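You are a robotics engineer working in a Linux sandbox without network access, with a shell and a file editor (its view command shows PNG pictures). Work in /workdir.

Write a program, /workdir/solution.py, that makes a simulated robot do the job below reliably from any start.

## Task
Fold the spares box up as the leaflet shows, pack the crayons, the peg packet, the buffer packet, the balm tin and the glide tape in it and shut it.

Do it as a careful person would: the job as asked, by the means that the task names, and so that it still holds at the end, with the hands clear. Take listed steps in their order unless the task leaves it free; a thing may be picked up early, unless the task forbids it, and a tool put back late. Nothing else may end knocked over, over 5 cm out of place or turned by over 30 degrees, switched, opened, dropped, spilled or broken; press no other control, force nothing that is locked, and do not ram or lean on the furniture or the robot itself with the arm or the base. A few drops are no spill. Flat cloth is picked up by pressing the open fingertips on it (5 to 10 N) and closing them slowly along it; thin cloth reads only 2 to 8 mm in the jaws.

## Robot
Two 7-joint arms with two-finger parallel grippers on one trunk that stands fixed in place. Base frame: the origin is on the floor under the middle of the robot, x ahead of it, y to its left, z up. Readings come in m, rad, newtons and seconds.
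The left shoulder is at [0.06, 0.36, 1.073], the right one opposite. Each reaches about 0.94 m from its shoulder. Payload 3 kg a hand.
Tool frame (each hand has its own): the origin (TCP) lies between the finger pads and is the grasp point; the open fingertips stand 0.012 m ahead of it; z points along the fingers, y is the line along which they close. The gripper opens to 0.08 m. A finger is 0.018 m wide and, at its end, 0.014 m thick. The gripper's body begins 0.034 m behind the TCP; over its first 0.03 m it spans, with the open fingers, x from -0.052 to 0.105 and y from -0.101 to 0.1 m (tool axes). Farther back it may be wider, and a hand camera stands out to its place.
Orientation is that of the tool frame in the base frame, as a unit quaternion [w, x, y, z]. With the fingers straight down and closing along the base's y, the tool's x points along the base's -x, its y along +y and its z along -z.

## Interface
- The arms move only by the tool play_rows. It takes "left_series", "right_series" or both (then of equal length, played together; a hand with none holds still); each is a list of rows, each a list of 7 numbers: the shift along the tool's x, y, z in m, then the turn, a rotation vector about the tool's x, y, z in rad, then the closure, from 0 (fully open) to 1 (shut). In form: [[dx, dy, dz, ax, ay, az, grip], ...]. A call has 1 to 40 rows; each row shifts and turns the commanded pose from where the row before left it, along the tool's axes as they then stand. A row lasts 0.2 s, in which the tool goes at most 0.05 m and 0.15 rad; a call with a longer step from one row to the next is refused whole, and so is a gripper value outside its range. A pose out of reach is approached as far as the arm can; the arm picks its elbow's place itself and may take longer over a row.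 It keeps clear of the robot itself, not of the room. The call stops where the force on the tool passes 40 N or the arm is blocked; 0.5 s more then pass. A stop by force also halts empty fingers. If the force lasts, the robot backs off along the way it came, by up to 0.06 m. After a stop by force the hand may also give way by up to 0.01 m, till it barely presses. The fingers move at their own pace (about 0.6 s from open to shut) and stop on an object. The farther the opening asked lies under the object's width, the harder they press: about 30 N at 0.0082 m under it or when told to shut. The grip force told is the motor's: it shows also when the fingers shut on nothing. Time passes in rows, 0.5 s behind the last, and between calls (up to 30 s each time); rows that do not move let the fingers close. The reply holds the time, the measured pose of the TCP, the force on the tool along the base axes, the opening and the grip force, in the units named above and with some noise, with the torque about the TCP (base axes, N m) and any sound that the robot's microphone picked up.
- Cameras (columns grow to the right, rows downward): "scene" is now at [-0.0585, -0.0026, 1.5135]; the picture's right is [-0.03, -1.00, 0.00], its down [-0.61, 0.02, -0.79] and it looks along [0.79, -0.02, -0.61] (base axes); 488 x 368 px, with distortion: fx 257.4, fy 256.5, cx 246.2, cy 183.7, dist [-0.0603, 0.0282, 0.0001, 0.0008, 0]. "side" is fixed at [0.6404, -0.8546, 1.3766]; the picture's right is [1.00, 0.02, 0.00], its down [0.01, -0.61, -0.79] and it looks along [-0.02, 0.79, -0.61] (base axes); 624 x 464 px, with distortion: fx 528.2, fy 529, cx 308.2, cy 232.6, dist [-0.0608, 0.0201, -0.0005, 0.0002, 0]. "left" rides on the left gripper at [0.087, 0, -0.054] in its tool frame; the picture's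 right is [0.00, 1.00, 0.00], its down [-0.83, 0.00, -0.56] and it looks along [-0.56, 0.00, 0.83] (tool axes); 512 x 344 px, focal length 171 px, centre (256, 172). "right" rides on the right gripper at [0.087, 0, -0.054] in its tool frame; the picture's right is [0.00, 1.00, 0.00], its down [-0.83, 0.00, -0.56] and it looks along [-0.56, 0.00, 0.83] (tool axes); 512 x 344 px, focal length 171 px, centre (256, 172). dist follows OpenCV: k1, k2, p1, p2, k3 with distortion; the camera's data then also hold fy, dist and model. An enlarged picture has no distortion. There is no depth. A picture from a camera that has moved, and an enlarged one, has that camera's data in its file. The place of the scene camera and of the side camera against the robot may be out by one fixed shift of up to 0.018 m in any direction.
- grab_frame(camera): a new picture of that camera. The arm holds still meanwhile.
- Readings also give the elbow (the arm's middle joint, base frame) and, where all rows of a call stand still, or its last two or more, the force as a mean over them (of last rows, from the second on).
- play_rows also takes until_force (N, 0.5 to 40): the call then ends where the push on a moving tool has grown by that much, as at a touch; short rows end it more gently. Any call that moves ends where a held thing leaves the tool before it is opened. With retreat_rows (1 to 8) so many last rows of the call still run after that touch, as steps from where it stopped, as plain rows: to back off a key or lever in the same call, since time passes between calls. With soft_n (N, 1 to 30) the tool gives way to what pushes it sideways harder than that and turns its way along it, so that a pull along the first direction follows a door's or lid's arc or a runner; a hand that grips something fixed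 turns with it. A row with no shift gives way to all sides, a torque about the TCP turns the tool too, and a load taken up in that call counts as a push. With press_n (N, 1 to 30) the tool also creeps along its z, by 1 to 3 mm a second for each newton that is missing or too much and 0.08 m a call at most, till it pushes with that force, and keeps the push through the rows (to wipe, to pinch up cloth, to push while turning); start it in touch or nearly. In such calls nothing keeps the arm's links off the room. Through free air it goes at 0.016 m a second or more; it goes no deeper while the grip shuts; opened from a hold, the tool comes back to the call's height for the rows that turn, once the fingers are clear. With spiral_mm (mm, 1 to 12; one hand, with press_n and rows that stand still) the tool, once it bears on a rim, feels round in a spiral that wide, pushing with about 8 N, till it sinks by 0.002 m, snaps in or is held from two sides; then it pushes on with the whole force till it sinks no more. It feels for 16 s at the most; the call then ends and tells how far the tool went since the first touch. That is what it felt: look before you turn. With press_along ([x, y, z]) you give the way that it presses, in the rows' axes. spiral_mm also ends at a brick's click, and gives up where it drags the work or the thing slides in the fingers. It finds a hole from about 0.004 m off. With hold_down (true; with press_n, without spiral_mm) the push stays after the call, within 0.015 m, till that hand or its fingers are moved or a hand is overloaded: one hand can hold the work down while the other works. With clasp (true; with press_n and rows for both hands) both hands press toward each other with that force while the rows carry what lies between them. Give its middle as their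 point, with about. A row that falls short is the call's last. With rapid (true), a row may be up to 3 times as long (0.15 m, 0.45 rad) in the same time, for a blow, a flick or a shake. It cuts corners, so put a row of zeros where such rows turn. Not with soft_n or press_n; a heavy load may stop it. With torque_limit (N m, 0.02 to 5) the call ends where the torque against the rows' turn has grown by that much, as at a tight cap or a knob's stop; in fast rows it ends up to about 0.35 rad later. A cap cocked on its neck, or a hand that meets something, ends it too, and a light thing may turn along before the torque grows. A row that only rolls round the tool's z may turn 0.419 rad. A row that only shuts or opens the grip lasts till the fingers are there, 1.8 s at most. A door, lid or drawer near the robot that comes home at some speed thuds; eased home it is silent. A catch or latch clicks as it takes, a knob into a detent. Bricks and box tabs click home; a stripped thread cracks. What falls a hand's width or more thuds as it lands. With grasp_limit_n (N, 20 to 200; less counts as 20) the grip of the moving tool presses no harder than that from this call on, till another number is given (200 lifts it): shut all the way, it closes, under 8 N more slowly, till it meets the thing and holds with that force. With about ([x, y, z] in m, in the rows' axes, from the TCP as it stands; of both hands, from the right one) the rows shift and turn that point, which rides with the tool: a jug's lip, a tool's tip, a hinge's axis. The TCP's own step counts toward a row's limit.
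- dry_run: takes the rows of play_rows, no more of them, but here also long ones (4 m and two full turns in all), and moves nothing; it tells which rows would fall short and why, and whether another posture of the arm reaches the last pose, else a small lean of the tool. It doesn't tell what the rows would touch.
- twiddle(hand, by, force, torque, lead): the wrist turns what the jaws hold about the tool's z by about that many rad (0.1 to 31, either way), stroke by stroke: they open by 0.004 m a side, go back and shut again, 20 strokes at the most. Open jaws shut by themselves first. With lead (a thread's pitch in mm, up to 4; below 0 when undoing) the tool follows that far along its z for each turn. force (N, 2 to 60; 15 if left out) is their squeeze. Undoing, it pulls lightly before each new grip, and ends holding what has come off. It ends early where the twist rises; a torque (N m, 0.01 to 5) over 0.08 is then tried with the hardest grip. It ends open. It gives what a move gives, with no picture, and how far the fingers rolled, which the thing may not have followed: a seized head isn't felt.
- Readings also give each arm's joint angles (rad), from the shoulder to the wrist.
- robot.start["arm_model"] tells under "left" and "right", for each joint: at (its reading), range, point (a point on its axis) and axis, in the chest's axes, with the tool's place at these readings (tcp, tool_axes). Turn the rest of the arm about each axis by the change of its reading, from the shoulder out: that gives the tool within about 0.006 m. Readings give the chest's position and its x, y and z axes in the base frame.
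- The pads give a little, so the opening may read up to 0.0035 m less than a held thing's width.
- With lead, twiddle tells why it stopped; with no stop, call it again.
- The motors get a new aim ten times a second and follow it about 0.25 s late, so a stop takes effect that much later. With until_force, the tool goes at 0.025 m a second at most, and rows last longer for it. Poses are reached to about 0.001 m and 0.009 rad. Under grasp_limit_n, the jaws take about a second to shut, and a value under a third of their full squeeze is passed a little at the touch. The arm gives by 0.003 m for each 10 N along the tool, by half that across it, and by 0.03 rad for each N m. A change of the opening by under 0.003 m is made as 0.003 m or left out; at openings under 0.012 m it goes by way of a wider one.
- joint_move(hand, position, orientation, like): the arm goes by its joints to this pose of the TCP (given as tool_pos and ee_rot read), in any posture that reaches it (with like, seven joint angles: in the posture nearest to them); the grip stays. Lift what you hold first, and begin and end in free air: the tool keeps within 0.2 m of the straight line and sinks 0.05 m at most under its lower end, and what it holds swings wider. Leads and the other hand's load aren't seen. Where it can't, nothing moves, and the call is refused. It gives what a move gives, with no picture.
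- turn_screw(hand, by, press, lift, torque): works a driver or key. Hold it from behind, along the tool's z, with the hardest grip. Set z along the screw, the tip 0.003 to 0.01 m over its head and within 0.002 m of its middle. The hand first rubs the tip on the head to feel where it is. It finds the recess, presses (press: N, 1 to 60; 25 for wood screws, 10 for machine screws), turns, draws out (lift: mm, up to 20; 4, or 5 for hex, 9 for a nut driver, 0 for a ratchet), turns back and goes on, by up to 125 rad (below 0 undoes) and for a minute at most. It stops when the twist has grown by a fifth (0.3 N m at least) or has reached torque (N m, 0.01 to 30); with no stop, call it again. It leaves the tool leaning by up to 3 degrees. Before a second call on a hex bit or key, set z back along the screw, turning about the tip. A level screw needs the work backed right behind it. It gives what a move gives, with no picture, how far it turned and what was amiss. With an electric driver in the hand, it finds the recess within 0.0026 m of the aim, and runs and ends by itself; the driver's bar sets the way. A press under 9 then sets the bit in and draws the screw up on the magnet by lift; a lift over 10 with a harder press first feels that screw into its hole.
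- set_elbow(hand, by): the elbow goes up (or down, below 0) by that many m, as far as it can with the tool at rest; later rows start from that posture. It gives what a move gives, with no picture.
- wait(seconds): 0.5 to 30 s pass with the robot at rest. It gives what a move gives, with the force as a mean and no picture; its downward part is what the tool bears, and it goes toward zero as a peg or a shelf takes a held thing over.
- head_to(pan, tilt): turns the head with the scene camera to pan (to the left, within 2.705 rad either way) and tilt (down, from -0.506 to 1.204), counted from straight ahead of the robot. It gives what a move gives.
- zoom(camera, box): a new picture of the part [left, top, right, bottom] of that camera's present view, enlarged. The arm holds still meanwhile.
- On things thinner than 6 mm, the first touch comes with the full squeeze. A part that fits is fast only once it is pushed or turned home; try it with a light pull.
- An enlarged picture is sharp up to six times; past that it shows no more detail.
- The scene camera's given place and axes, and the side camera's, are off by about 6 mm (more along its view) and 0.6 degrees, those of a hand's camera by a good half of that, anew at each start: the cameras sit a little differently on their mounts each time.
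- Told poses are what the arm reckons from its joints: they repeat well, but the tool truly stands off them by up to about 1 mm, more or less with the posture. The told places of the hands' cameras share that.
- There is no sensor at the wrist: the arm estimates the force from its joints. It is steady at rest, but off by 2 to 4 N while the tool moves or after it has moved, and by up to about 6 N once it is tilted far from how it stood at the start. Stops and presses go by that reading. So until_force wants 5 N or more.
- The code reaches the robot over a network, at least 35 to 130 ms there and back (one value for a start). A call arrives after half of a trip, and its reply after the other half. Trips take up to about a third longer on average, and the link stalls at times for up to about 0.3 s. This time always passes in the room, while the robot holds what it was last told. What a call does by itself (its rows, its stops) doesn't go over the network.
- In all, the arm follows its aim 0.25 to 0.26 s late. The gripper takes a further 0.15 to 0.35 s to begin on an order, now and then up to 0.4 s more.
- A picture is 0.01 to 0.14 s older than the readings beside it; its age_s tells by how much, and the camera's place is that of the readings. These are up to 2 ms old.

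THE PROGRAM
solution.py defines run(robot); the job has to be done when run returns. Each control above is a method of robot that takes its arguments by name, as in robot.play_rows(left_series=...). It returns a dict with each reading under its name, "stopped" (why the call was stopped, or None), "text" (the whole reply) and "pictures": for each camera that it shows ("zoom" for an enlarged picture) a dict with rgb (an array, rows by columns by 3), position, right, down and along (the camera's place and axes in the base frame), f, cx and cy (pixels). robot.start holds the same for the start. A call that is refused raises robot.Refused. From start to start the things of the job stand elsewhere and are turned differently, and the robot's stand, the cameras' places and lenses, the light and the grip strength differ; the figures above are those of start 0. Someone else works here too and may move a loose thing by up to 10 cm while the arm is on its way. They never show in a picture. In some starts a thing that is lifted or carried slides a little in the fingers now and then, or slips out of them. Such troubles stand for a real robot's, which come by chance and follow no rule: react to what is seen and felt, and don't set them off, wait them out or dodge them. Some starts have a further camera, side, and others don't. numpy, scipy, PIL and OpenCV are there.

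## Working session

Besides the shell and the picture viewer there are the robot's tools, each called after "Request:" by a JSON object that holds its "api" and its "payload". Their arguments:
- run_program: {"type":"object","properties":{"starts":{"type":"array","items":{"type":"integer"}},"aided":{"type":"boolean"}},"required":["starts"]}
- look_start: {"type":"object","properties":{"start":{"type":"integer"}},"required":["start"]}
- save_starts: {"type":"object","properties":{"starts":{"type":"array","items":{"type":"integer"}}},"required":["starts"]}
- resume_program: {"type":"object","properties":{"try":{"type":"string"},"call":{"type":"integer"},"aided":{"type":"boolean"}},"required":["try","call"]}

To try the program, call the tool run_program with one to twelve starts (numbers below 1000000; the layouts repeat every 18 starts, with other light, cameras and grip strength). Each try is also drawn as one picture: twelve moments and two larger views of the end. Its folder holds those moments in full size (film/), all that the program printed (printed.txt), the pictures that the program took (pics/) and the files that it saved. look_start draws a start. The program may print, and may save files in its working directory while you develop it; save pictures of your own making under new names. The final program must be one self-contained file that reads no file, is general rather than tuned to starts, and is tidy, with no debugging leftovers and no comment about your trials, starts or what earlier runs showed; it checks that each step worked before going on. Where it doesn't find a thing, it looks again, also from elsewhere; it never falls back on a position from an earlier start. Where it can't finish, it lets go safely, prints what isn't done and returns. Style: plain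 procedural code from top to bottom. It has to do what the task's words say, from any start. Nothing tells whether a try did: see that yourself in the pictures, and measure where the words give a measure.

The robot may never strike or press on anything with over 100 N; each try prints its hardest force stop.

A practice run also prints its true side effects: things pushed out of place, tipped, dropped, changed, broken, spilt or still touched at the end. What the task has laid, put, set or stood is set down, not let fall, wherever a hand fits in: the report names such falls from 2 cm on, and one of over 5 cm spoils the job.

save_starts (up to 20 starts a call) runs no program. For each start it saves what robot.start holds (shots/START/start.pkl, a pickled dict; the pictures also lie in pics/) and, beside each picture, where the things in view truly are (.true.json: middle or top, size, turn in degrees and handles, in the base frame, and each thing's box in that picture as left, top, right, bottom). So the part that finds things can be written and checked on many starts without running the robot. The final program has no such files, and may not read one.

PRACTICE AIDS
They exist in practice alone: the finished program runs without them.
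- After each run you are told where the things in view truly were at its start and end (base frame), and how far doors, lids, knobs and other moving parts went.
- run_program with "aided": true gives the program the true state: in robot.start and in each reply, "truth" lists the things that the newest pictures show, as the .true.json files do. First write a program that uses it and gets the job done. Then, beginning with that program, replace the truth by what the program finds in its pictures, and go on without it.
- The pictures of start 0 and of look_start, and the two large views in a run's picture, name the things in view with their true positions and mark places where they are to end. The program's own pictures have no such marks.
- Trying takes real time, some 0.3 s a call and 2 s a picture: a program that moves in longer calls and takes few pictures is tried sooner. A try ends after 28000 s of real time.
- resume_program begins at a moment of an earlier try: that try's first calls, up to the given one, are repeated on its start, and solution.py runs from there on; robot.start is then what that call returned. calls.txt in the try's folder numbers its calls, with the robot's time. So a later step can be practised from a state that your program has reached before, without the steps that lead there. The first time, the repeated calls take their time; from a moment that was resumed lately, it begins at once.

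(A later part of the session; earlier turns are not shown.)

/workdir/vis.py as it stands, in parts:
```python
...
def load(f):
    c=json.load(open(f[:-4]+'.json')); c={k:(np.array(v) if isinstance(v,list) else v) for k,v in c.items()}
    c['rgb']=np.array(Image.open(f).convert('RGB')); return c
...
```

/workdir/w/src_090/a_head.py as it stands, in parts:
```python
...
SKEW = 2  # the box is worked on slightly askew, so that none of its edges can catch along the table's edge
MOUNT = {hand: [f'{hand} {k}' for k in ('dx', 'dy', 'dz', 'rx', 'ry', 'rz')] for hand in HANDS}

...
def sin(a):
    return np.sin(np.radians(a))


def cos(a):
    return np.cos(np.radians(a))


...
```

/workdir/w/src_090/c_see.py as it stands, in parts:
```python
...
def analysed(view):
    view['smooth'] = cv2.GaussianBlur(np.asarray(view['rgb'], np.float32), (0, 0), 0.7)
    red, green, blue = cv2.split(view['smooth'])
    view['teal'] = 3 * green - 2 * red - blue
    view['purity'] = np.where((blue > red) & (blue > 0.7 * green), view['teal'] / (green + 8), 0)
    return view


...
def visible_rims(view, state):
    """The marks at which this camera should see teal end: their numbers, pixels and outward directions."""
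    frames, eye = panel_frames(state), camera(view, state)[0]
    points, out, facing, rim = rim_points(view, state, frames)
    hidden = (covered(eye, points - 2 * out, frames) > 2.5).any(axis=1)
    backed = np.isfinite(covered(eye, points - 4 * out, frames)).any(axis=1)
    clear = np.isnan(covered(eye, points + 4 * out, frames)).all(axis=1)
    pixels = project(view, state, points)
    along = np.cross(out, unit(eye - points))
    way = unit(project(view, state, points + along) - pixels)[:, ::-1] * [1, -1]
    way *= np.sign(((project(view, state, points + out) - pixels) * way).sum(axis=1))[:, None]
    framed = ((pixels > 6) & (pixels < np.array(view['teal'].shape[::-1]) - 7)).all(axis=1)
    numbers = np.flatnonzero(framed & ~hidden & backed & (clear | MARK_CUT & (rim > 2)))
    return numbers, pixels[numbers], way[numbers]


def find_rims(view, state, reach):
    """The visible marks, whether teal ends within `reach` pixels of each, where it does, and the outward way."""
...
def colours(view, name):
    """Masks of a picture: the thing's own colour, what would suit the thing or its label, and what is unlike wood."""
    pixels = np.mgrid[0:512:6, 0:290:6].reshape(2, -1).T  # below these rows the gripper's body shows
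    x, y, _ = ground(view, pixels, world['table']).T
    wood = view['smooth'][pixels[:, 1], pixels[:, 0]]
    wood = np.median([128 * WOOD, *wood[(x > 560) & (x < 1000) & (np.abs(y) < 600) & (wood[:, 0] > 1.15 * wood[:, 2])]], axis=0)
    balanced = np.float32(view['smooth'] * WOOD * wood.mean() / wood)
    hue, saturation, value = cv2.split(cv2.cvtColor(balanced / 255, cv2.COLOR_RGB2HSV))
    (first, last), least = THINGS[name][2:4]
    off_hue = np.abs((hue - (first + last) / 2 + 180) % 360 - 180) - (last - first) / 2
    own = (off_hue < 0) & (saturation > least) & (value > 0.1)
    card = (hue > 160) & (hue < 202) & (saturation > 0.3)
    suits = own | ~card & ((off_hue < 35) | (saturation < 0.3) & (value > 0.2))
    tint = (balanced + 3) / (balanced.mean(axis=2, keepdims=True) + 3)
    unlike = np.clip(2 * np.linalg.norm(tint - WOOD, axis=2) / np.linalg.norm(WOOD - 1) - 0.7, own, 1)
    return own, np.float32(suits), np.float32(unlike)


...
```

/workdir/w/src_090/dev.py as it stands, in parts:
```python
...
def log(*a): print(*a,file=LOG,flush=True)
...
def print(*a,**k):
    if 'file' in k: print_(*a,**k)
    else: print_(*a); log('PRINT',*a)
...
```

```bash
cd /workdir && cat src/dev.py; ls runs | tail -20; ls runs/092_start13 runs/092_start13/pics | head -150; cat runs/092_start13/printed.txt
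```

```text
# ================= dev =================
import pickle, time, traceback
np.set_printoptions(precision=1,suppress=True,linewidth=220)
LOG=open('log.txt','w'); D={'n':0,'T':{},'k':0}
def log(*a): print(*a,file=LOG,flush=True)
print_=print
def print(*a,**k):
    if 'file' in k: print_(*a,**k)
    else: print_(*a); log('PRINT',*a)
TN={'left side':'near side','right side':'far side','left front ear':'near front ear','right front ear':'far front ear','left back ear':'near back ear','right back ear':'far back ear','lid flap':'flap','left lid wing':'near wing','right lid wing':'far wing'}
SH={'near side':'sN','far side':'sF','near front ear':'eNf','far front ear':'eFf','near back ear':'eNb','far back ear':'eFb','front wall':'h1','wall top':'h2','inner wall':'h3','back wall':'h4','lid':'h5','flap':'fl','near wing':'wN','far wing':'wF'}
def true_state():
    T=D['T']
    if 'spares box' not in T: return None
    b=T['spares box'][1]; st=dict(world,x=b['centre'][0]*1000,y=b['centre'][1]*1000,yaw=b['yaw']); piv=[]
    for k,(n,t) in T.items():
        m=k.replace('spares box ',''); m=TN.get(m,m)
        if m in SH:
            st[m]=t['now']
            if n>=D['n']-2: piv.append((m,np.array(t['pivot'][:2])*1000))
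    def res(p):
        F=panel_frames(dict(st,x=p[0],y=p[1],yaw=p[2])); r=[p[:2]-np.array(b['centre'][:2])*1000,[(p[2]-b['yaw'])*.7]]
        for m,q in piv:
            i=list(PANELS).index(m); c=np.r_[np.mean(PANELS[m][1][:2],0),0]
            if 'wing' in m: c[1]=219.3
            if 'ear' in m: c[0]=np.sign(c[0])*122.9
            r.append((F[0][i]@c+F[1][i])[:2]-q)
        return np.concatenate(r)
    st['x'],st['y'],st['yaw']=least_squares(res,[st['x'],st['y'],st['yaw']],loss='soft_l1').x
    return st
def dump_world(): return {k:({n:p.round(1).tolist() for n,p in v.items()} if k=='things' else round(float(v),3)) for k,v in world.items()}
def tab():
    try: a,b,c=[D['T']['spares box '+k][1]['now'] for k in('front wall','wall top','inner wall')]
    except KeyError: return ''
    return f"h2={b:.1f} tab {-86.5-51.2*cos(a)-6.8*cos(a+b)-52*cos(a+b+c):.2f}/{1.5+51.2*sin(a)+6.8*sin(a+b)+52*sin(a+b+c):.2f}"
class Spy:
    def __init__(s,r): s.r=r; s.start=r.start; s.Refused=r.Refused
    def __getattr__(s,n):
        def f(**k):
            try: r=getattr(s.r,n)(**k)
            except s.Refused as e: D['n']+=1; log(f"#{D['n']} REFUSED {n} {e}",k if n=='joint_move' else ''); raise
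            D['n']+=1
            for t in r.get('truth',[]): D['T'][t['name']]=(D['n'],t)
            if n in('play_rows','joint_move','wait'):
                extra=[l[:200] for l in r['text'].split('\n') if l and not l.startswith(('left_','right_','time_s','chest','head pan','left joints','right joints','stops so far'))]
                F={h[0]:np.round(r[h+'_ft_force']) for h in HANDS}; hs=[h for h in HANDS if h+'_series' in k or k.get('hand')==h]
                fr=[x.name for x in traceback.extract_stack() if x.name not in('f','play','go','<lambda>','work','run','<module>','fold_box','_run_code','_run_module_as_main','dev_run')][-2:]
                A=' '.join(f"{SH[m]}{t['now']:.0f}" for t in r.get('truth',[]) for m in [TN.get(t['name'][11:],t['name'][11:])] if m in SH and abs(t['now']-D.get(m,0))>2)
                if 'seat_tabs' in fr or 'walk_tabs' in fr: A=tab()
                for t in r.get('truth',[]):
                    m=TN.get(t['name'][11:],t['name'][11:])
                    if m in SH and abs(t['now']-D.get(m,0))>2: D[m]=t['now']
                log(f"{'!' if extra or r['stopped'] else '.'}#{D['n']}",'>'.join(fr),*[f"{h[0].upper()} z{r[h+'_tool_pos'][2]*1000-752:.1f} w{r[h+'_width']*1000:.1f} q{np.round(np.degrees(r[h+'_joint angles'])).astype(int)}" for h in hs],'F',F['l'],F['r'],A,*extra)
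            return r
        return f
_locate=locate
def locate(views,moved=()):
    before=dict(world); t0=time.process_time(); ok=_locate(views,moved); st=true_state(); D['k']+=1
    pickle.dump(dict(views=[{k:v for k,v in w.items() if k not in('smooth','teal','purity')} for w in views],before=before,moved=moved,true=st,things={k:v[1] for k,v in D['T'].items() if k in THINGS}),open(f"view{D['k']:02d}_{D['n']}.pkl",'wb'))
    f,e=support(views,world)
    s=f"SEE #{D['n']} {ok} {f}/{e} {time.process_time()-t0:.0f}s "+str(np.array([world[k] for k in('x','y','yaw')]))
    if st:
        s+=' err'+str(np.array([world[k]-st[k] for k in('x','y','yaw')]))+' '+' '.join(f"{SH[m]}={st[m]:.0f}"+(f"({world[m]-st[m]:+.0f})" if abs(world[m]-st[m])>2.5 else '') for m in SH if abs(st[m])>2.5 or abs(world[m])>2.5)
        if USE_TRUTH is True: world.update(st); ok=True
    else: s+=' '+' '.join(f"{SH[m]}={world[m]:.0f}" for m in SH if abs(world[m])>2.5)
    log(s+(f" in={overhang():.0f}" if 'edge' in world else '')); return ok
_find_thing=find_thing
def find_thing(view,name,*a,**k):
    p=_find_thing(view,name,*a,**k); t=D['T'].get(name); D['k']+=1
    if 'dump' in D: pickle.dump(dict(view={k:v for k,v in view.items() if k not in('smooth','teal','purity')},name=name,world=dict(world),true=t and t[1]),open(f"thing{D['k']:02d}_{D['n']}.pkl",'wb'))
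    if t:
        q=np.array([*np.array(t[1]['centre'][:2])*1000,t[1]['yaw']])
        if 'dump' in D: log('THING',name,q,None if p is None else np.r_[p[:2]-q[:2],(p[2]-q[2]+90)%180-90])
        if t[0]>=D['n']-1 and (USE_TRUTH is True or USE_TRUTH and p is None and 'dump' in D): return q
    elif 'dump' in D: log('THING',name,p)
    return p
_check_box=check_box
def check_box(hand):
    global support
    s=support
    def spy(*a):
        r=s(*a); log('CHECK',hand,traceback.extract_stack()[-5].name,*r); return r
    support=spy
    try: _check_box(hand)
    finally: support=s
_work=work
def skip(what):
    if 'from' in D and D['from'] in what: del D['from']
    return 'from' in D
def work(what,*a):
    if skip(what): return
    log(f"STEP {what} #{D['n']} STATE",repr((dump_world(),{h:arm[h].round(2).tolist() for h in HANDS}))); _work(what,*a)
_pack=pack
def pack(name):
    if skip('pack '+name): return
    D['dump']=1; log(f"STEP pack {name} #{D['n']} STATE",repr((dump_world(),{h:arm[h].round(2).tolist() for h in HANDS}))); return _pack(name)
_run=run
def run(robot):
    _run(Spy(robot)); log('END',{k:(np.array(v[1]['centre'])*1000,v[1]['tilt']) for k,v in D['T'].items() if k in THINGS})
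083_start17
084_start17
085_start17
086_start17
087_start17
088_start17
089_start17
090_start1
090_start5
090_start6
090_start7
090_start8
090_start9
091_start5
092_start11
092_start12
092_start13
092_start14
092_start15
092_start16
runs/092_start13:
calls.txt
film
film.png
log.txt
pics
printed.txt
solution.py
thing100_935.pkl
thing101_935.pkl
thing102_935.pkl
thing103_938.pkl
thing104_942.pkl
thing106_968.pkl
thing107_972.pkl
thing109_998.pkl
thing110_1002.pkl
thing112_1028.pkl
thing113_1032.pkl
thing115_1058.pkl
thing116_1062.pkl
thing118_1085.pkl
thing119_1089.pkl
thing121_1115.pkl
thing122_1119.pkl
thing124_1145.pkl
thing126_1149.pkl
thing127_1149.pkl
thing128_1149.pkl
thing129_1149.pkl
thing130_1149.pkl
thing131_1149.pkl
thing25_395.pkl
thing26_399.pkl
thing28_412.pkl
thing29_416.pkl
thing30_429.pkl
thing31_432.pkl
thing32_436.pkl
thing33_449.pkl
thing34_452.pkl
thing35_456.pkl
thing37_481.pkl
thing38_485.pkl
thing40_509.pkl
thing41_513.pkl
thing43_537.pkl
thing44_541.pkl
thing46_565.pkl
thing47_569.pkl
thing49_593.pkl
thing50_597.pkl
thing52_621.pkl
thing53_625.pkl
thing55_649.pkl
thing56_651.pkl
thing57_655.pkl
thing58_668.pkl
thing59_671.pkl
thing60_674.pkl
thing61_684.pkl
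thing62_688.pkl
thing64_706.pkl
thing65_710.pkl
thing66_723.pkl
thing68_728.pkl
thing69_728.pkl
thing70_728.pkl
thing71_728.pkl
thing72_728.pkl
thing73_728.pkl
thing74_731.pkl
thing75_735.pkl
thing77_759.pkl
thing78_763.pkl
thing80_781.pkl
thing81_785.pkl
thing83_811.pkl
thing84_815.pkl
thing86_841.pkl
thing87_845.pkl
thing89_871.pkl
thing90_875.pkl
thing92_901.pkl
thing93_905.pkl
thing95_931.pkl
thing97_935.pkl
thing98_935.pkl
thing99_935.pkl
view01_28.pkl
view105_965.pkl
view108_995.pkl
view111_1025.pkl
view114_1055.pkl
view117_1082.pkl
view120_1112.pkl
view123_1142.pkl
view125_1149.pkl
view12_48.pkl
view13_72.pkl
view14_92.pkl
view15_121.pkl
view16_150.pkl
view17_188.pkl
view18_226.pkl
view19_241.pkl
view20_267.pkl
view21_305.pkl
view22_334.pkl
view23_363.pkl
view24_392.pkl
view27_409.pkl
view36_478.pkl
view39_506.pkl
view42_534.pkl
view45_562.pkl
view48_590.pkl
view51_618.pkl
view54_646.pkl
view63_703.pkl
view67_728.pkl
view76_756.pkl
view79_778.pkl
view82_808.pkl
view85_838.pkl
view88_868.pkl
view91_898.pkl
view94_928.pkl
view96_935.pkl

runs/092_start13/pics:
000_left.json
000_left.png
000_right.json
000_right.png
000_scene.json
000_scene.png
000_side.json
000_side.png
003_left.json
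003_left.png
004_right.json
004_right.png
008_left.json
008_left.png
010_left.json
010_left.png
013_left.json
013_left.png
015_left.json
Broke off while packing the crayons: the fingers have met something beside it
Broke off while packing the buffer packet: the box is not where it was
Broke off while packing the buffer packet: the box is not where it was
Broke off while packing the buffer packet: the box is not where it was
Broke off while packing the buffer packet: the box is not where it was
Broke off while packing the buffer packet: the box is not where it was
Broke off while packing the buffer packet: the box is not where it was
Broke off while packing the buffer packet: the box is not where it was
Broke off while packing the glide tape: stopped in row 7 (right hand): the held thing left the tool; the commanded pose is now the measured one
Broke off while packing the buffer packet: the box is not where it was
Broke off while packing the buffer packet: stopped in row 3 (right hand): the held thing left the tool; the commanded pose is now the measured one
Broke off while packing the buffer packet: something is in the way of setting it down
Broke off while packing the buffer packet: something is in the way of setting it down
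Broke off while packing the buffer packet: something is in the way of setting it down
Broke off while packing the buffer packet: something is in the way of setting it down
Broke off while packing the buffer packet: something is in the way of setting it down
Broke off while packing the buffer packet: something is in the way of setting it down
Broke off while packing the buffer packet: something is in the way of setting it down
Broke off while packing the buffer packet: something is in the way of setting it down
Broke off while packing the buffer packet: something is in the way of setting it down
Broke off while packing the buffer packet: stopped in row 12 (right hand): the held thing left the tool; the commanded pose is now the measured one
Broke off while packing the buffer packet: something is in the way of setting it down
Broke off while packing the buffer packet: something is in the way of setting it down
Not done: these are not packed: buffer packet
```

```bash
cd /workdir && grep -E 'CHECK|THING|STEP|SEE|PRINT' runs/092_start13/log.txt | sed -e 's/ STATE.*//' -e 's/  */ /g' | sed -n '/flap/,$p' | cut -c1-200 | head -80
```

```text
STEP folding the flap #363
CHECK right hold 206 219
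CHECK left fold_flap 158 346
SEE #392 True 672/725 2s [ 573.8 -123.9 1.9] err[ 2.2 -2.1 0.2] sN=91 sF=91 eNf=90 eFf=90 eNb=86(-5) eFb=87(-3) h1=90(+4) h2=80 h3=99 fl=71 wN=89 wF=89(+3) in=53
STEP pack crayons #392
THING crayons [646. 286. -10.] [-1.7 -1.4 1.3]
THING crayons [646. 286. -10.] [ 1.1 -0.8 1. ]
PRINT Broke off while packing the crayons: the fingers have met something beside it
SEE #409 True 659/721 1s [ 573.7 -124. 1.9] err[ 2. -2.2 0.2] sN=91 sF=91 eNf=90 eFf=90 eNb=86(-5) eFb=87(-3) h1=90(+4) h2=80 h3=99 fl=71 wN=89 wF=89(+3) in=52
THING crayons [693. 262. -11.] [-1.5 0.3 0.6]
THING crayons [693. 262. -11.] [ 1.2 -0.4 1.2]
CHECK left pack 198 275
THING crayons [532. -70. 2.] [ 1.3 -0.4 -1. ]
STEP pack peg packet #429
THING peg packet [ 774. 340. -104.] [ 4.8 1.5 -0.6]
THING peg packet [ 774. 340. -104.] [ 1.1 0.9 -0. ]
CHECK left pack 145 217
THING peg packet [ 612. -68. -178.] [ 3.1 0.2 -1.4]
STEP pack buffer packet #449
THING buffer packet [ 614. -402. -82.] [-0. 1.3 0.1]
THING buffer packet [ 614. -402. -82.] [ 0.4 1. -0.3]
CHECK right pack 94 364
PRINT Broke off while packing the buffer packet: the box is not where it was
SEE #478 True 662/727 1s [ 574.1 -123.8 1.9] err[ 2.4 -2. 0.2] sN=91 sF=91 eNf=90 eFf=90 eNb=86(-3) eFb=87 h1=90(+4) h2=80 h3=99 fl=71 wN=89 wF=89(+3) in=53
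THING buffer packet [ 615. -402. -82.] [ 0.4 1. -1.7]
THING buffer packet [ 615. -402. -82.] [ 0.3 1.3 -1.4]
CHECK right pack 93 364
PRINT Broke off while packing the buffer packet: the box is not where it was
SEE #506 True 664/725 1s [ 573.8 -123.9 1.9] err[ 2.1 -2. 0.2] sN=91 sF=91 eNf=90 eFf=90 eNb=86(-3) eFb=87 h1=90(+4) h2=80 h3=99 fl=71 wN=89 wF=89(+3) in=52
THING buffer packet [ 616. -402. -83.] [ 0.9 -0.1 0.4]
THING buffer packet [ 616. -402. -83.] [ 0.6 1.2 -1.3]
CHECK right pack 77 365
PRINT Broke off while packing the buffer packet: the box is not where it was
SEE #534 True 655/724 1s [ 573.9 -124.2 1.9] err[ 2.2 -2.4 0.2] sN=91 sF=91 eNf=90 eFf=90 eNb=86(-3) eFb=87 h1=90(+4) h2=80 h3=99 fl=71 wN=89 wF=89(+3) in=53
THING buffer packet [ 618. -402. -84.] [ 0.5 1.1 -1.5]
THING buffer packet [ 618. -402. -84.] [ 0.3 1.5 -1.3]
CHECK right pack 76 365
PRINT Broke off while packing the buffer packet: the box is not where it was
SEE #562 True 647/726 1s [ 573.7 -124.6 1.9] err[ 2.1 -2.8 0.2] sN=91 sF=91 eNf=90 eFf=90 eNb=86(-4) eFb=87(-3) h1=90(+4) h2=80 h3=99 fl=71(-3) wN=89 wF=89(+3) in=52
THING buffer packet [ 620. -402. -85.] [0.5 1.5 0.3]
THING buffer packet [ 620. -402. -85.] [-0.1 1.3 -0.6]
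CHECK right pack 81 365
PRINT Broke off while packing the buffer packet: the box is not where it was
SEE #590 True 669/724 1s [ 573.8 -123.7 1.8] err[ 2.1 -1.9 0.2] sN=91 sF=91 eNf=90 eFf=90 eNb=86(-3) eFb=87 h1=90(+4) h2=80 h3=99 fl=71 wN=89 wF=89(+3) in=52
THING buffer packet [ 621. -403. -86.] [0.4 0.5 0.6]
THING buffer packet [ 621. -403. -86.] [ 0. 2. -0.8]
CHECK right pack 96 365
PRINT Broke off while packing the buffer packet: the box is not where it was
SEE #618 True 662/729 1s [ 573.8 -124.3 1.9] err[ 2.2 -2.5 0.2] sN=91 sF=91 eNf=90 eFf=90 eNb=86(-4) eFb=87 h1=90(+4) h2=80 h3=99 fl=71 wN=89 wF=89(+3) in=53
THING buffer packet [ 621. -402. -86.] [ 1.5 0.1 -0.1]
THING buffer packet [ 621. -402. -86.] [ 1.1 0.8 -1.1]
CHECK right pack 79 364
PRINT Broke off while packing the buffer packet: the box is not where it was
SEE #646 True 656/726 1s [ 573.8 -124.8 1.9] err[ 2.1 -2.9 0.3] sN=91 sF=91 eNf=90 eFf=90 eNb=86(-4) eFb=87 h1=90(+4) h2=80 h3=99 fl=71(-3) wN=89 wF=89(+3) in=52
THING buffer packet [ 622. -403. -87.] [ 1.2 -0.3 0.2]
STEP pack balm tin #649
THING balm tin [ 726. -417. -42.] [ 2.4 -0.2 52. ]
THING balm tin [ 726. -417. -42.] [ 2.4 0.2 39.3]
CHECK right pack 367 465
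THING balm tin [ 517. -142. -40.] [-1.7 0.7 62.5]
STEP pack glide tape #668
THING glide tape [ 876. -289. -102.] [ 2.9 1.1 -83.5]
THING glide tape [ 876. -289. -102.] [ -2.4 1. -77.7]
THING glide tape [ 766. -339. -102.] [ -2.2 -0.1 -66.2]
THING glide tape [ 766. -339. -102.] [ 0.9 0.2 -78.8]
PRINT Broke off while packing the glide tape: stopped in row 7 (right hand): the held thing left the tool; the commanded pose is now the measured one
SEE #703 True 650/730 1s [ 574.2 -124.4 1.9] err[ 2.6 -2.6 0.2] sN=91 sF=91 eNf=90 eFf=90 eNb=86(-3) eFb=87 h1=90(+4) h2=80 h3=99 fl=71 wN=89 wF=89(+4) in=53
THING glide tape [ 699. -246. -105.] [ 1.6 1.6 -58.6]
THING glide tape [ 699. -246. -105.] [ 1.2 0.5 -76. ]
CHECK right pack 113 181
THING glide tape [ 629. -138. -103.] [ 1. -2.1 -79.6]
SEE #728 True 645/726 1s [ 573.9 -124.1 1.9] err[ 2.2 -2.3 0.2] sN=91 sF=91 eNf=90 eFf=90 eNb=86(-3) eFb=87 h1=90(+4) h2=80 h3=99 fl=71 wN=89 wF=89(+3) in=53
THING crayons [532. -70. 2.] [ 0.5 -3.3 3.4]
THING peg packet [ 612. -68. -178.] [ 1.5 -2. -0.8]
THING buffer packet [ 622. -403. -87.] None
THING buffer packet [ 622. -403. -87.] [ 1.8 0.6 -0.5]
THING balm tin [ 517. -142. -40.] [ 0.7 1.1 46. ]
THING glide tape [ 629. -138. -103.] [ 4.4 -2.8 -74.4]
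STEP pack buffer packet #728
THING buffer packet [ 622. -403. -87.] [ 1.4 -0.6 0.7]
```

```bash
cd /workdir && ls runs/092_start13/pics | grep -E '^46|^45' ; ./N 092_start13 455 470; cat w/sh.py; cat w/tv.py
```

```text
457_left.json
457_left.png
458_right.json
458_right.png
461_left.json
461_left.png
465_left.json
465_left.png
.#455 put>take R z77.6 w57.9 q[-19 25 14 126 -12 30 -94] F [1 2 1] [0 1 -0] 
THING buffer packet [614 -402 -82] [0.4 1 -0.3]
.#457 put>take R z31.8 w57.9 q[-17 31 12 124 -14 26 -92] F [1 2 1] [-1 0 0] 
.#458 put>take R z7.9 w57.9 q[-16 34 11 123 -16 23 -91] F [1 1 1] [1 0 0] 
.#459 take>grip R z7.9 w40.5 q[-16 34 11 123 -16 23 -91] F [1 1 1] [1 0 0] 
.#460 put>take R z35.6 w40.5 q[-18 31 12 125 -14 26 -92] F [1 1 1] [1 1 -1] 
.#461 pack>put R z71.0 w40.5 q[-19 26 14 126 -12 30 -93] F [1 1 1] [1 -1 -1] 
.#462 pack>put R z71.6 w40.5 q[5 26 17 125 -15 30 -59] F [0 1 1] [1 0 -1] 
CHECK right pack 94 364
.#464 put>wait F [0 1 1] [1 0 -1] 
.#465 pack>put R z71.6 w40.5 q[5 26 17 125 -15 30 -59] F [0 1 1] [1 0 -1] 
.#466 put>set_down R z70.9 w40.5 q[-19 26 14 125 -13 30 -93] F [0 1 1] [0 0 -1] 
!#467 put>set_down R z7.9 w40.5 q[-17 35 11 123 -16 23 -90] F [-0 1 1] [1 0 0] stopped in row 16 (right hand): the force on the tool changed by as much as was asked
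.#468 set_down>grip R z7.9 w47.7 q[-17 35 11 123 -16 23 -90] F [-0 1 1] [1 0 -0] 
.#469 put>set_down R z77.7 w47.7 q[-20 25 15 126 -13 31 -93] F [-0 1 1] [1 -0 -2] 
PRINT Broke off while packing the buffer packet: the box is not where it was
.#470 back_off>grip R z77.6 w61.5 q[-20 25 15 126 -13 31 -93] F [-0 1 1] [1 -0 -2] 
import pickle,sys,numpy as np,cv2
exec(open('/workdir/src/a_head.py').read()+open('/workdir/src/c_see.py').read())
rows=[]
for f in sys.argv[1:]:
    d=pickle.load(open(f,'rb')); v=analysed(d['view']); world.update(d['world']); t=d['true']; n=d['name']
    own,su,un=colours(v,n); un=su*un if t["centre"][2]-t["size"][2]/2<.7415 else su
    im=np.asarray(v['rgb']).copy()
    q=np.r_[np.array(t['centre'][:2])*1000,t['yaw']]
    P=project(v,world,prism(n,*q,t['centre'][2]*1000-t['size'][2]*500))
    c=P.mean(0).astype(int); r=max(int(np.ptp(P,axis=0).max()*0.9),30)
    def crop(a): 
        a=cv2.copyMakeBorder(a,300,300,300,300,cv2.BORDER_CONSTANT)
        return cv2.resize(a[c[1]-r+300:c[1]+r+300,c[0]-r+300:c[0]+r+300],(240,240),interpolation=cv2.INTER_CUBIC)
    a=crop(im); b=crop(np.dstack([own*255,un*255,un*255]).astype(np.uint8))
    h=cv2.convexHull(((P-c+r+.5)*120/r-.5).astype(np.float32)).astype(int); cv2.polylines(b,[h],True,(255,0,255),1)
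    rows.append(np.vstack([a,b]))
cv2.imwrite('/workdir/w/a.png',np.hstack(rows)[...,::-1])
import pickle,glob,sys,time,numpy as np,cv2
np.set_printoptions(precision=1,suppress=True)
exec(open('/workdir/src/a_head.py').read()+open('/workdir/src/c_see.py').read())
SH={'near side':'sN','far side':'sF','near front ear':'eNf','far front ear':'eFf','near back ear':'eNb','far back ear':'eFb','front wall':'h1','wall top':'h2','inner wall':'h3','back wall':'h4','lid':'h5','flap':'fl','near wing':'wN','far wing':'wF'}
for f in sorted(sum([glob.glob('/workdir/runs/'+a+'/view*.pkl') for a in sys.argv[1:]],[])):
    d=pickle.load(open(f,'rb')); views=[analysed(v) for v in d['views']]; world.clear(); world.update(d['before']); st=d['true']; moved=tuple(d['moved'])
    if not st: continue
    if 'latched' not in world:
        world['latched']=st['inner wall']>90 and st['wall top']>75
        if world['latched']: world.update(LOCKED)
        elif st['wall top']>30: world.update({'front wall': 50, 'wall top': 56, 'inner wall': 60})
        if moved==('lid',): moved=('back wall','lid')
    t0=time.time(); ok=locate(views,moved); a,b=support(views,world)
    e=np.array([world[k]-st[k] for k in('x','y','yaw')]); bad=' '.join(f"{SH[m]}={st[m]:.0f}({world[m]-st[m]:+.0f})" for m in SH if abs(world[m]-st[m])>4.5)
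    if bad or not ok or a<.85*b or abs(e).max()>2.2: print(f[14:],ok,f'{a/b:.2f} {time.time()-t0:.0f}s',e,moved,bad)
```

```bash
cd /workdir && ls runs/092_start13/pics | sort -n | awk -F_ '$1>=440 && $1<=500' | grep png | tr '\n' ' '; sed -n '455,470p' runs/092_start13/calls.txt | cut -c1-200
```

```text
440_right.png 443_left.png 447_left.png 457_left.png 458_right.png 461_left.png 465_left.png 472_left.png 479_left.png 482_left.png 486_left.png 493_left.png 499_left.png 455 849.6 s play_rows
456 849.6 s grab_frame
457 850.9 s play_rows
458 852.5 s play_rows
459 854.0 s play_rows
460 855.2 s play_rows
461 856.4 s play_rows
462 859.5 s play_rows
463 859.5 s grab_frame
464 861.1 s wait
465 861.9 s play_rows
466 865.0 s play_rows
467 869.1 s play_rows
468 870.2 s play_rows
469 872.2 s play_rows
470 873.4 s play_rows
```

```bash
cd /workdir && ls runs/092_start13/pics | grep png | sort -n | tr '\n' ' ' | cut -c1-2500; cat runs/092_start13/pics/458_right.json
```

```text
000_left.png 000_right.png 000_scene.png 000_side.png 003_left.png 004_right.png 008_left.png 010_left.png 013_left.png 015_left.png 020_right.png 023_right.png 025_right.png 028_right.png 033_left.png 034_right.png 038_left.png 041_right.png 058_left.png 059_right.png 063_left.png 072_right.png 090_left.png 091_right.png 095_left.png 099_right.png 114_left.png 115_right.png 119_left.png 128_right.png 147_left.png 148_right.png 153_right.png 157_left.png 180_left.png 181_right.png 185_left.png 194_right.png 206_right.png 222_left.png 223_right.png 227_right.png 236_left.png 248_left.png 263_left.png 264_right.png 269_right.png 279_left.png 280_right.png 285_left.png 293_right.png 307_left.png 308_right.png 311_left.png 320_right.png 347_left.png 348_right.png 352_right.png 361_left.png 378_left.png 379_right.png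 383_left.png 387_right.png 409_left.png 410_right.png 414_right.png 422_left.png 439_left.png 440_right.png 443_left.png 447_left.png 457_left.png 458_right.png 461_left.png 465_left.png 472_left.png 479_left.png 482_left.png 486_left.png 493_left.png 499_left.png 502_right.png 506_right.png 514_right.png 528_left.png 529_right.png 532_right.png 536_right.png 544_right.png 557_left.png 558_right.png 561_right.png 565_right.png 573_right.png 586_left.png 587_right.png 590_right.png 594_right.png 602_right.png 615_left.png 616_right.png 619_right.png 623_right.png 631_right.png 644_left.png 645_right.png 648_right.png 652_right.png 659_right.png 673_left.png 674_right.png 677_right.png 681_right.png 688_right.png 702_left.png 703_right.png 706_right.png 708_right.png 712_right.png 719_right.png 725_right.png 728_right.png 731_right.png 741_right.png 746_right.png 760_left.png 761_right.png 764_right.png 768_right.png 775_right.png 781_right.png 785_left.png 786_right.png 789_right.png 794_right.png 801_right.png 814_left.png 815_right.png 818_right.png 822_right.png 837_left.png 838_right.png 841_right.png 845_right.png 852_right.png 867_left.png 868_right.png 871_right.png 875_right.png 883_right.png 898_left.png 899_right.png 902_right.png 906_right.png 913_right.png 929_left.png 930_right.png 933_right.png 937_right.png 944_right.png 959_left.png 960_right.png 963_right.png 967_right.png 974_right.png 990_left.png 991_right.png 994_right.png 997_left.png 998_right.png 1001_right.png 1005_right.png 1012_right.png 1028_left.png 1029_right.png 1032_right.png 1036_right.png 1043_right.png 1058_left.png 1059_right.png 1062_right.png 1066_right.png 1073
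{"position": [0.5515, -0.2623, 1.0295], "right": [0.0014, 1.0, -0.0009], "down": [0.9265, -0.001, 0.3765], "along": [0.3765, -0.0014, -0.9265], "f": 171.0, "cx": 256.0, "cy": 172.0, "age_s": 0.085}
```

View /workdir/runs/092_start13/pics/514_right.png

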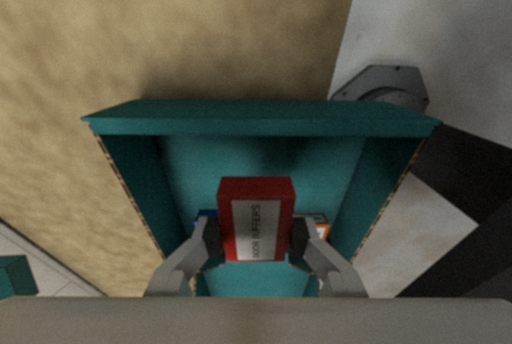

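```bash
cd /workdir && ./N 092_start16 586 640 200; echo ======; grep -n 'shutting' runs/092_start1[1245]/log.txt | cut -c1-80
```

```text
SEE #588 True 659/720 1s [572.6 -120.8 1.1] err[1.4 1.6 -0.3] sN=89 sF=91 eNf=90 eFf=90 eNb=86 eFb=87 h1=90(+4) h2=80 h3=100 fl=72(+3) wN=90 wF=88(+3) in=50
THING crayons [530 -68 0] [4 -1.7 0.5]
THING peg packet [611 -69 0] [1.7 -1.1 -1 ]
THING buffer packet [573 -146 -89] [1.4 -1.6 -3.9]
THING balm tin [515 -138 -76] [1.4 2.6 78.3]
THING glide tape [627 -136 -82] [3.3 -2.2 84.6]
STEP shutting the lid #588
.#589 hover>grip R z208.0 w60.4 q[10 17 -1 110 3 64 8] F [0 -2 0] [1 -0 0] 
.#590 approach>hover R z148.0 w60.4 q[-38 20 45 131 44 39 -122] F [0 -1 0] [3 -1 2] 
CHECK right shut_lid 295 326
.#592 shut_box>shut_lid R z65.7 w60.4 q[-34 33 41 130 41 30 -126] F [0 -1 -0] [1 -1 2] 
.#593 shut_box>shut_lid R z47.1 w60.4 q[-33 36 40 129 41 28 -127] F [0 -1 -0] [-0 -2 12] 
.#594 hover>grip L z208.2 w0.3 q[20 24 2 101 4 66 20] F [1 -1 -1] [-0 -2 11] 
.#595 approach>hover L z148.3 w0.3 q[-81 41 81 161 -6 -2 -91] F [-5 1 -2] [-2 -4 12] 
CHECK left shut_lid 412 448
.#597 shut_box>shut_lid L z-23.0 w0.3 q[-54 63 49 149 -3 -19 -112] F [-4 2 -2] [-2 -4 11] 
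.#598 shut_box>shut_lid L z-22.0 w0.3 q[-48 64 49 148 -1 -23 -109] F [-5 3 -3] [0 -3 11] 
.#599 shut_box>shut_lid L z111.3 w0.3 q[-51 43 68 154 6 -16 -92] F [-6 3 -3] [2 -2 10] h516
.#600 shut_box>shut_lid L z124.4 w0.3 q[-8 46 49 114 7 12 -70] F [-3 2 1] [0 -0 12] h540
!#601 shut_box>shut_lid L z124.3 w0.3 q[-4 43 45 113 6 15 -67] F [-1 4 1] [0 -2 5] stopped in row 4 (left hand): F at 58 N (the readings are from after the stop)
PRINT Broke off while shutting the lid: stopped in row 4 (left hand): F at 58 N (the readings are from after the stop)
.#602 back_off>grip L z123.5 w14.2 q[-3 43 45 113 6 15 -67] F [-2 4 2] [3 -2 4] 
.#603 shut_box>back_off L z168.9 w14.5 q[-12 36 51 117 8 19 -68] F [-3 1 -2] [1 -3 4] h529
.#604 back_off>grip R z47.4 w74.2 q[-33 36 40 129 40 28 -127] F [-3 1 -2] [2 -0 1] 
.#605 shut_box>back_off R z88.4 w74.2 q[-38 29 41 130 40 35 -126] F [-3 1 -2] [2 -0 0] 
.#606 shut_box>back_off L z176.9 w14.5 q[-18 34 54 121 10 20 -71] F [-3 1 -1] [2 -0 0] h526
.#607 shut_box>back_off R z177.0 w74.2 q[-44 15 43 130 41 49 -123] F [-3 1 -1] [1 -1 1] h473 eNb88
.#608 hover>grip R z177.1 w79.9 q[-44 15 43 130 41 49 -123] F [-3 1 -1] [1 -1 1] 
.#610 hover>grip L z176.9 w79.9 q[-18 34 54 121 10 20 -71] F [-2 2 -1] [0 -4 3] 
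SEE #613 True 455/529 6s [573.8 -122.4 0.7] err[1.9 1.5 -0.8] sN=89 sF=91 eNf=90 eFf=90 eNb=88 eFb=89 h1=90(+4) h2=80 h3=99 h4=73(-35) h5=18(+6) fl=72 wN=90 wF=87 in=51
.#614 hover>grip R z208.1 w60.1 q[7 17 2 110 1 64 9] F [1 -2 1] [1 -1 1] 
.#615 approach>hover R z148.0 w60.1 q[-29 17 36 131 48 42 -124] F [1 -2 0] [0 -0 1] 
CHECK right shut_lid 338 368
.#617 shut_box>shut_lid R z66.1 w60.1 q[-27 30 34 129 48 33 -130] F [1 -2 0] [1 0 3] 
.#618 shut_box>shut_lid R z47.6 w60.1 q[-26 33 34 128 48 31 -131] F [1 -2 0] [-1 -1 12] 
.#619 hover>rise L z268.0 w79.9 q[20 20 2 97 4 74 21] F [2 -2 1] [-1 -2 11] 
.#620 hover>grip L z268.2 w0.3 q[20 20 2 97 4 74 20] F [1 -2 1] [-1 -1 11] 
.#621 shut_lid>hover L z267.9 w0.3 q[-19 4 31 129 60 54 -118] F [-4 1 -2] [-0 -2 10] 
.#622 shut_box>shut_lid L z122.9 w0.3 q[-17 26 37 127 64 35 -130] F [-4 1 -2] [0 -1 10] 
!#623 shut_box>shut_lid L z123.5 w0.0 q[18 34 24 110 40 21 -90] F [-2 3 0] [0 -3 3] h540 wF84 stopped in row 38 (left hand): F at 54 N (the readings are from after the stop)
PRINT Broke off while shutting the lid: stopped in row 38 (left hand): F at 54 N (the readings are from after the stop)
.#624 back_off>grip L z123.4 w14.2 q[18 34 23 110 40 21 -90] F [-2 2 -0] [2 -2 4] 
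.#625 shut_box>back_off L z168.6 w14.2 q[14 26 24 114 41 26 -90] F [-3 2 -2] [2 -2 4] h529
.#626 back_off>grip R z47.3 w73.9 q[-26 33 33 128 47 32 -131] F [-3 2 -2] [2 -0 1] 
.#627 shut_box>back_off R z88.4 w73.9 q[-30 26 33 129 46 38 -129] F [-3 2 -2] [1 -0 0] 
.#628 shut_box>back_off L z178.1 w14.2 q[11 23 25 118 42 28 -93] F [-3 1 -2] [0 -0 2] 
.#629 shut_box>back_off R z177.4 w73.9 q[-34 13 32 130 45 51 -125] F [-3 1 -2] [-0 -0 1] 
.#630 hover>grip R z177.4 w79.9 q[-34 13 32 130 45 51 -125] F [-3 1 -2] [-0 -0 1] 
.#632 hover>grip L z178.0 w79.9 q[11 23 25 118 42 27 -93] F [-3 -0 -2] [2 -2 1] 
SEE #635 True 430/508 5s [574.7 -123.3 0.4] err[1.8 1.1 -0.6] sN=89 sF=91 eNf=90 eFf=90 eNb=88 eFb=89 h1=90(+4) h2=80 h3=99 h4=73(-31) h5=19(+4) fl=72(-3) wN=90 wF=84 in=52
.#636 hover>grip R z207.5 w60.1 q[6 17 4 110 1 64 9] F [2 -2 1] [1 -2 4] 
.#637 approach>hover R z147.6 w60.1 q[-30 18 36 131 48 42 -124] F [3 -2 1] [2 -1 3] 
CHECK right shut_lid 334 367
.#639 shut_box>shut_lid R z66.1 w60.1 q[-27 30 35 129 48 33 -130] F [3 -2 1] [3 -2 2] 
.#640 shut_box>shut_lid R z48.0 w60.1 q[-27 34 34 128 47 31 -131] F [3 -2 1] [-1 -1 14] 
======
runs/092_start11/log.txt:541:STEP shutting the lid #544 STATE ({'floor': 0.0, 'f
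runs/092_start12/log.txt:523:STEP shutting the lid #526 STATE ({'floor': 0.0, 'f
runs/092_start14/log.txt:518:STEP shutting the lid #522 STATE ({'floor': 0.0, 'f
runs/092_start15/log.txt:501:STEP shutting the lid #504 STATE ({'floor': 0.0, 'f
```

View /workdir/runs/092_start16/film.png

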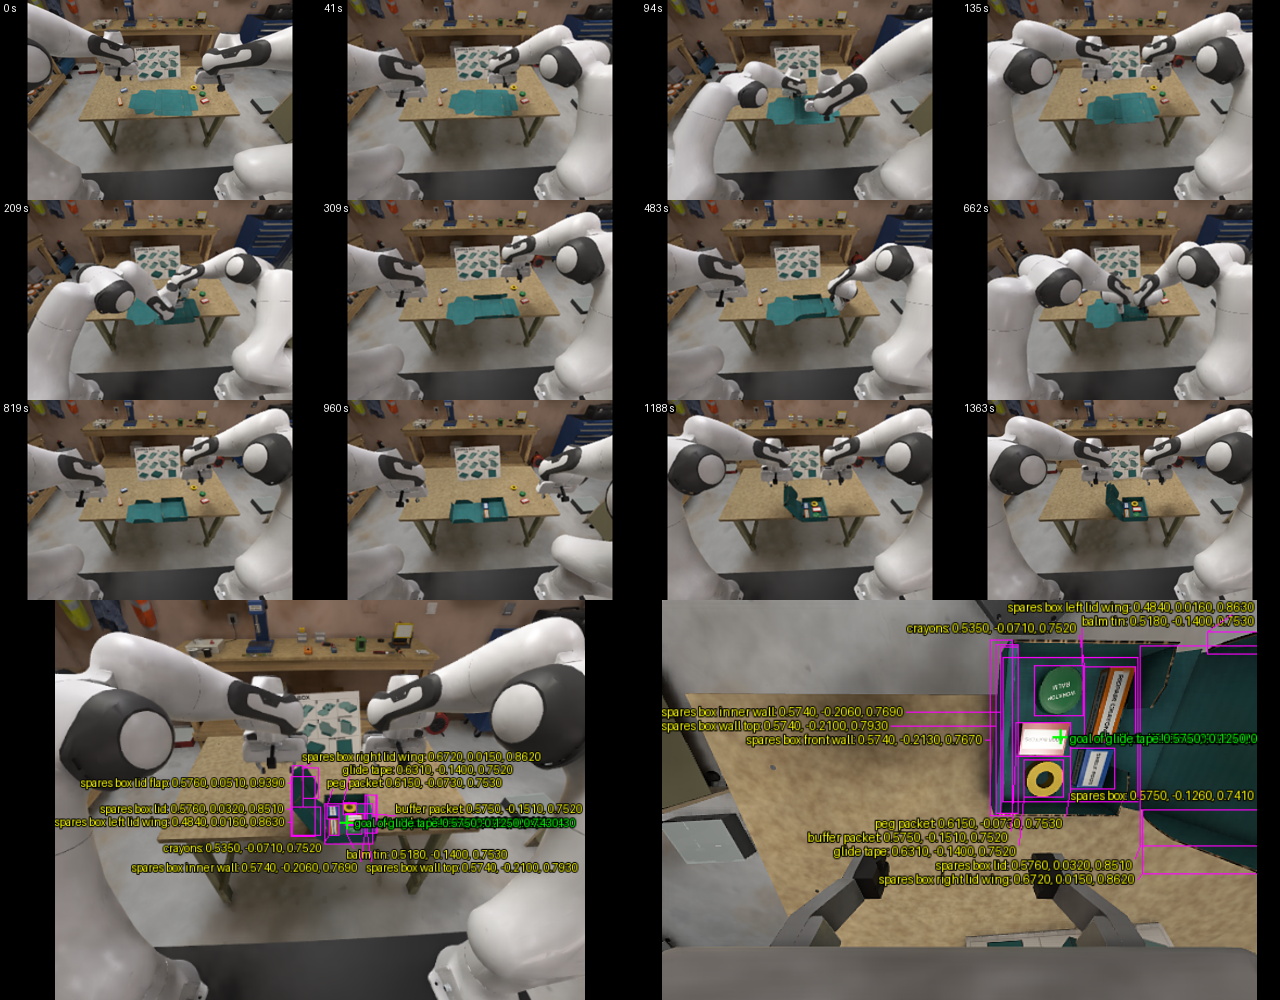

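```bash
cd /workdir && cp -r src w/src_092 && cat > w/tc.py <<'E'
import pickle,glob,sys,re,json,numpy as np,cv2
np.set_printoptions(precision=2,suppress=True,linewidth=200)
exec(open('/workdir/src/a_head.py').read()+open('/workdir/src/c_see.py').read())
def items(run):
    pics=sorted([p for p in glob.glob(run+'/pics/*.png') if not p.split('/')[-1].startswith('000')],key=lambda p:int(p.split('/')[-1].split('_')[0]))
    grabs=[int(l.split()[0]) for l in open(run+'/calls.txt') if 'grab_frame' in l]
    if len(pics)!=len(grabs): print('mismatch',run,len(pics),len(grabs)); return
    P=dict(zip(grabs,pics)); st=None; n=0
    for l in open(run+'/log.txt'):
        m=re.search(r'#(\d+)',l)
        if m: n=int(m[1])
        if l.startswith('STEP'): st=eval(l.split('STATE')[1])[0]
        if l.startswith('SEE'): st=None
        if l.startswith('CHECK') and st and n+1 in P:
            p=P[n+1]; v=json.load(open(p[:-3]+'json')); v['rgb']=cv2.imread(p)[...,::-1].copy(); v['hand']=l.split()[1]
            yield l.strip(),analysed(v),st,p
def stat(v,st,reach):
    numbers,found,pix,way=find_rims(v,st,reach)
    return found.sum()/max(len(found),1),len(found)
if __name__=='__main__':
  R={}
  for run in sorted(glob.glob('/workdir/runs/09[02]_*')):
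    for l,v,st,p in items(run):
        key=' '.join(l.split()[1:3])
        row=[]
        for reach in (1.5,3):
            a=stat(v,st,reach)
            row+=[a[0],a[1]]+[np.median([stat(v,dict(st,x=st['x']+d*cos(t),y=st['y']+d*sin(t)),reach)[0] for t in range(10,360,60)]) for d in (8,20)]
        R.setdefault(key,[]).append(row)
  for k,r in R.items():
    r=np.array(r); print(k,len(r)); print('  min',r.min(0),'\n  max',r.max(0))
E
python - <<'E'
import re
p='/workdir/src/c_see.py'; s=open(p).read()
s=s.replace("framed = ((pixels > 6) & (pixels < np.array(view['teal'].shape[::-1]) - 7)).all(axis=1)","framed = ((pixels > 6) & (pixels < CLEAR_VIEW)).all(axis=1)")
s=s.replace("pixels = np.mgrid[0:512:6, 0:290:6].reshape(2, -1).T  # below these rows the gripper's body shows","pixels = np.mgrid[:CLEAR_VIEW[0]:6, :CLEAR_VIEW[1]:6].reshape(2, -1).T")
open(p,'w').write(s)
p='/workdir/src/a_head.py'; s=open(p).read()
s=s.replace("MOUNT = {","CLEAR_VIEW = (505, 290)  # columns and rows of a hand's picture; the gripper's body fills the rows below\nMOUNT = {")
open(p,'w').write(s)
E
python w/tc.py
```

```text
left drag_blank 24
  min [  0.8  329.     0.52   0.11   0.8  329.     0.66   0.17] 
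  max [  0.88 335.     0.69   0.21   0.88 335.     0.77   0.47]
right drag_blank 24
  min [  0.84 289.     0.52   0.15   0.84 289.     0.74   0.21] 
  max [  0.87 300.     0.76   0.19   0.87 300.     0.82   0.37]
right fold_near 12
  min [  0.9  408.     0.7    0.4    0.92 408.     0.81   0.55] 
  max [  0.94 431.     0.76   0.48   0.94 431.     0.88   0.62]
left hold 36
  min [  0.69 267.     0.47   0.19   0.89 267.     0.64   0.29] 
  max [  1.   416.     0.74   0.29   1.   416.     0.9    0.38]
right fold_ear 24
  min [  0.66 156.     0.32   0.04   0.76 156.     0.5    0.08] 
  max [  0.85 376.     0.56   0.2    0.87 376.     0.7    0.3 ]
right hold 41
  min [  0.71 174.     0.45   0.11   0.72 174.     0.63   0.2 ] 
  max [  1.   410.     0.77   0.35   1.   410.     0.86   0.44]
left fold_ear 24
  min [  0.63 224.     0.35   0.08   0.63 224.     0.47   0.14] 
  max [  0.87 317.     0.64   0.13   0.88 317.     0.79   0.21]
right lead_box 18
  min [  0.57 292.     0.38   0.08   0.67 292.     0.55   0.17] 
  max [  0.9  367.     0.54   0.18   0.92 367.     0.74   0.29]
right roll_front_wall 12
  min [  0.64 251.     0.42   0.14   0.75 251.     0.53   0.25] 
  max [  0.79 309.     0.51   0.23   0.96 309.     0.64   0.32]
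left fold_far 10
  min [  0.86 493.     0.67   0.35   0.88 493.     0.83   0.51] 
  max [  0.9  505.     0.73   0.42   0.92 505.     0.86   0.57]
left fold_near 11
  min [  0.84 359.     0.67   0.31   0.93 359.     0.83   0.44] 
  max [  0.99 374.     0.74   0.45   0.99 374.     0.9    0.54]
left fold_flap 8
  min [  0.46 342.     0.21   0.07   0.46 342.     0.31   0.11] 
  max [  0.47 355.     0.27   0.1    0.47 355.     0.39   0.13]
left pack 18
  min [  0.55 198.     0.29   0.07   0.66 198.     0.45   0.17] 
  max [  0.73 270.     0.38   0.17   0.82 270.     0.57   0.26]
right pack 29
  min [  0.28 157.     0.08   0.02   0.39 157.     0.21   0.03] 
  max [  0.8  465.     0.33   0.13   0.83 465.     0.5    0.2 ]
right shut_lid 10
  min [  0.88 323.     0.54   0.21   0.91 323.     0.6    0.4 ] 
  max [  0.93 349.     0.6    0.3    0.94 349.     0.76   0.48]
left shut_lid 10
  min [  0.8  397.     0.61   0.29   0.81 397.     0.67   0.4 ] 
  max [  1.   449.     0.7    0.37   1.   449.     0.86   0.54]
right push_back 9
  min [  0.76 454.     0.5    0.15   0.94 454.     0.73   0.29] 
  max [  0.99 534.     0.66   0.27   0.99 534.     0.87   0.39]
```

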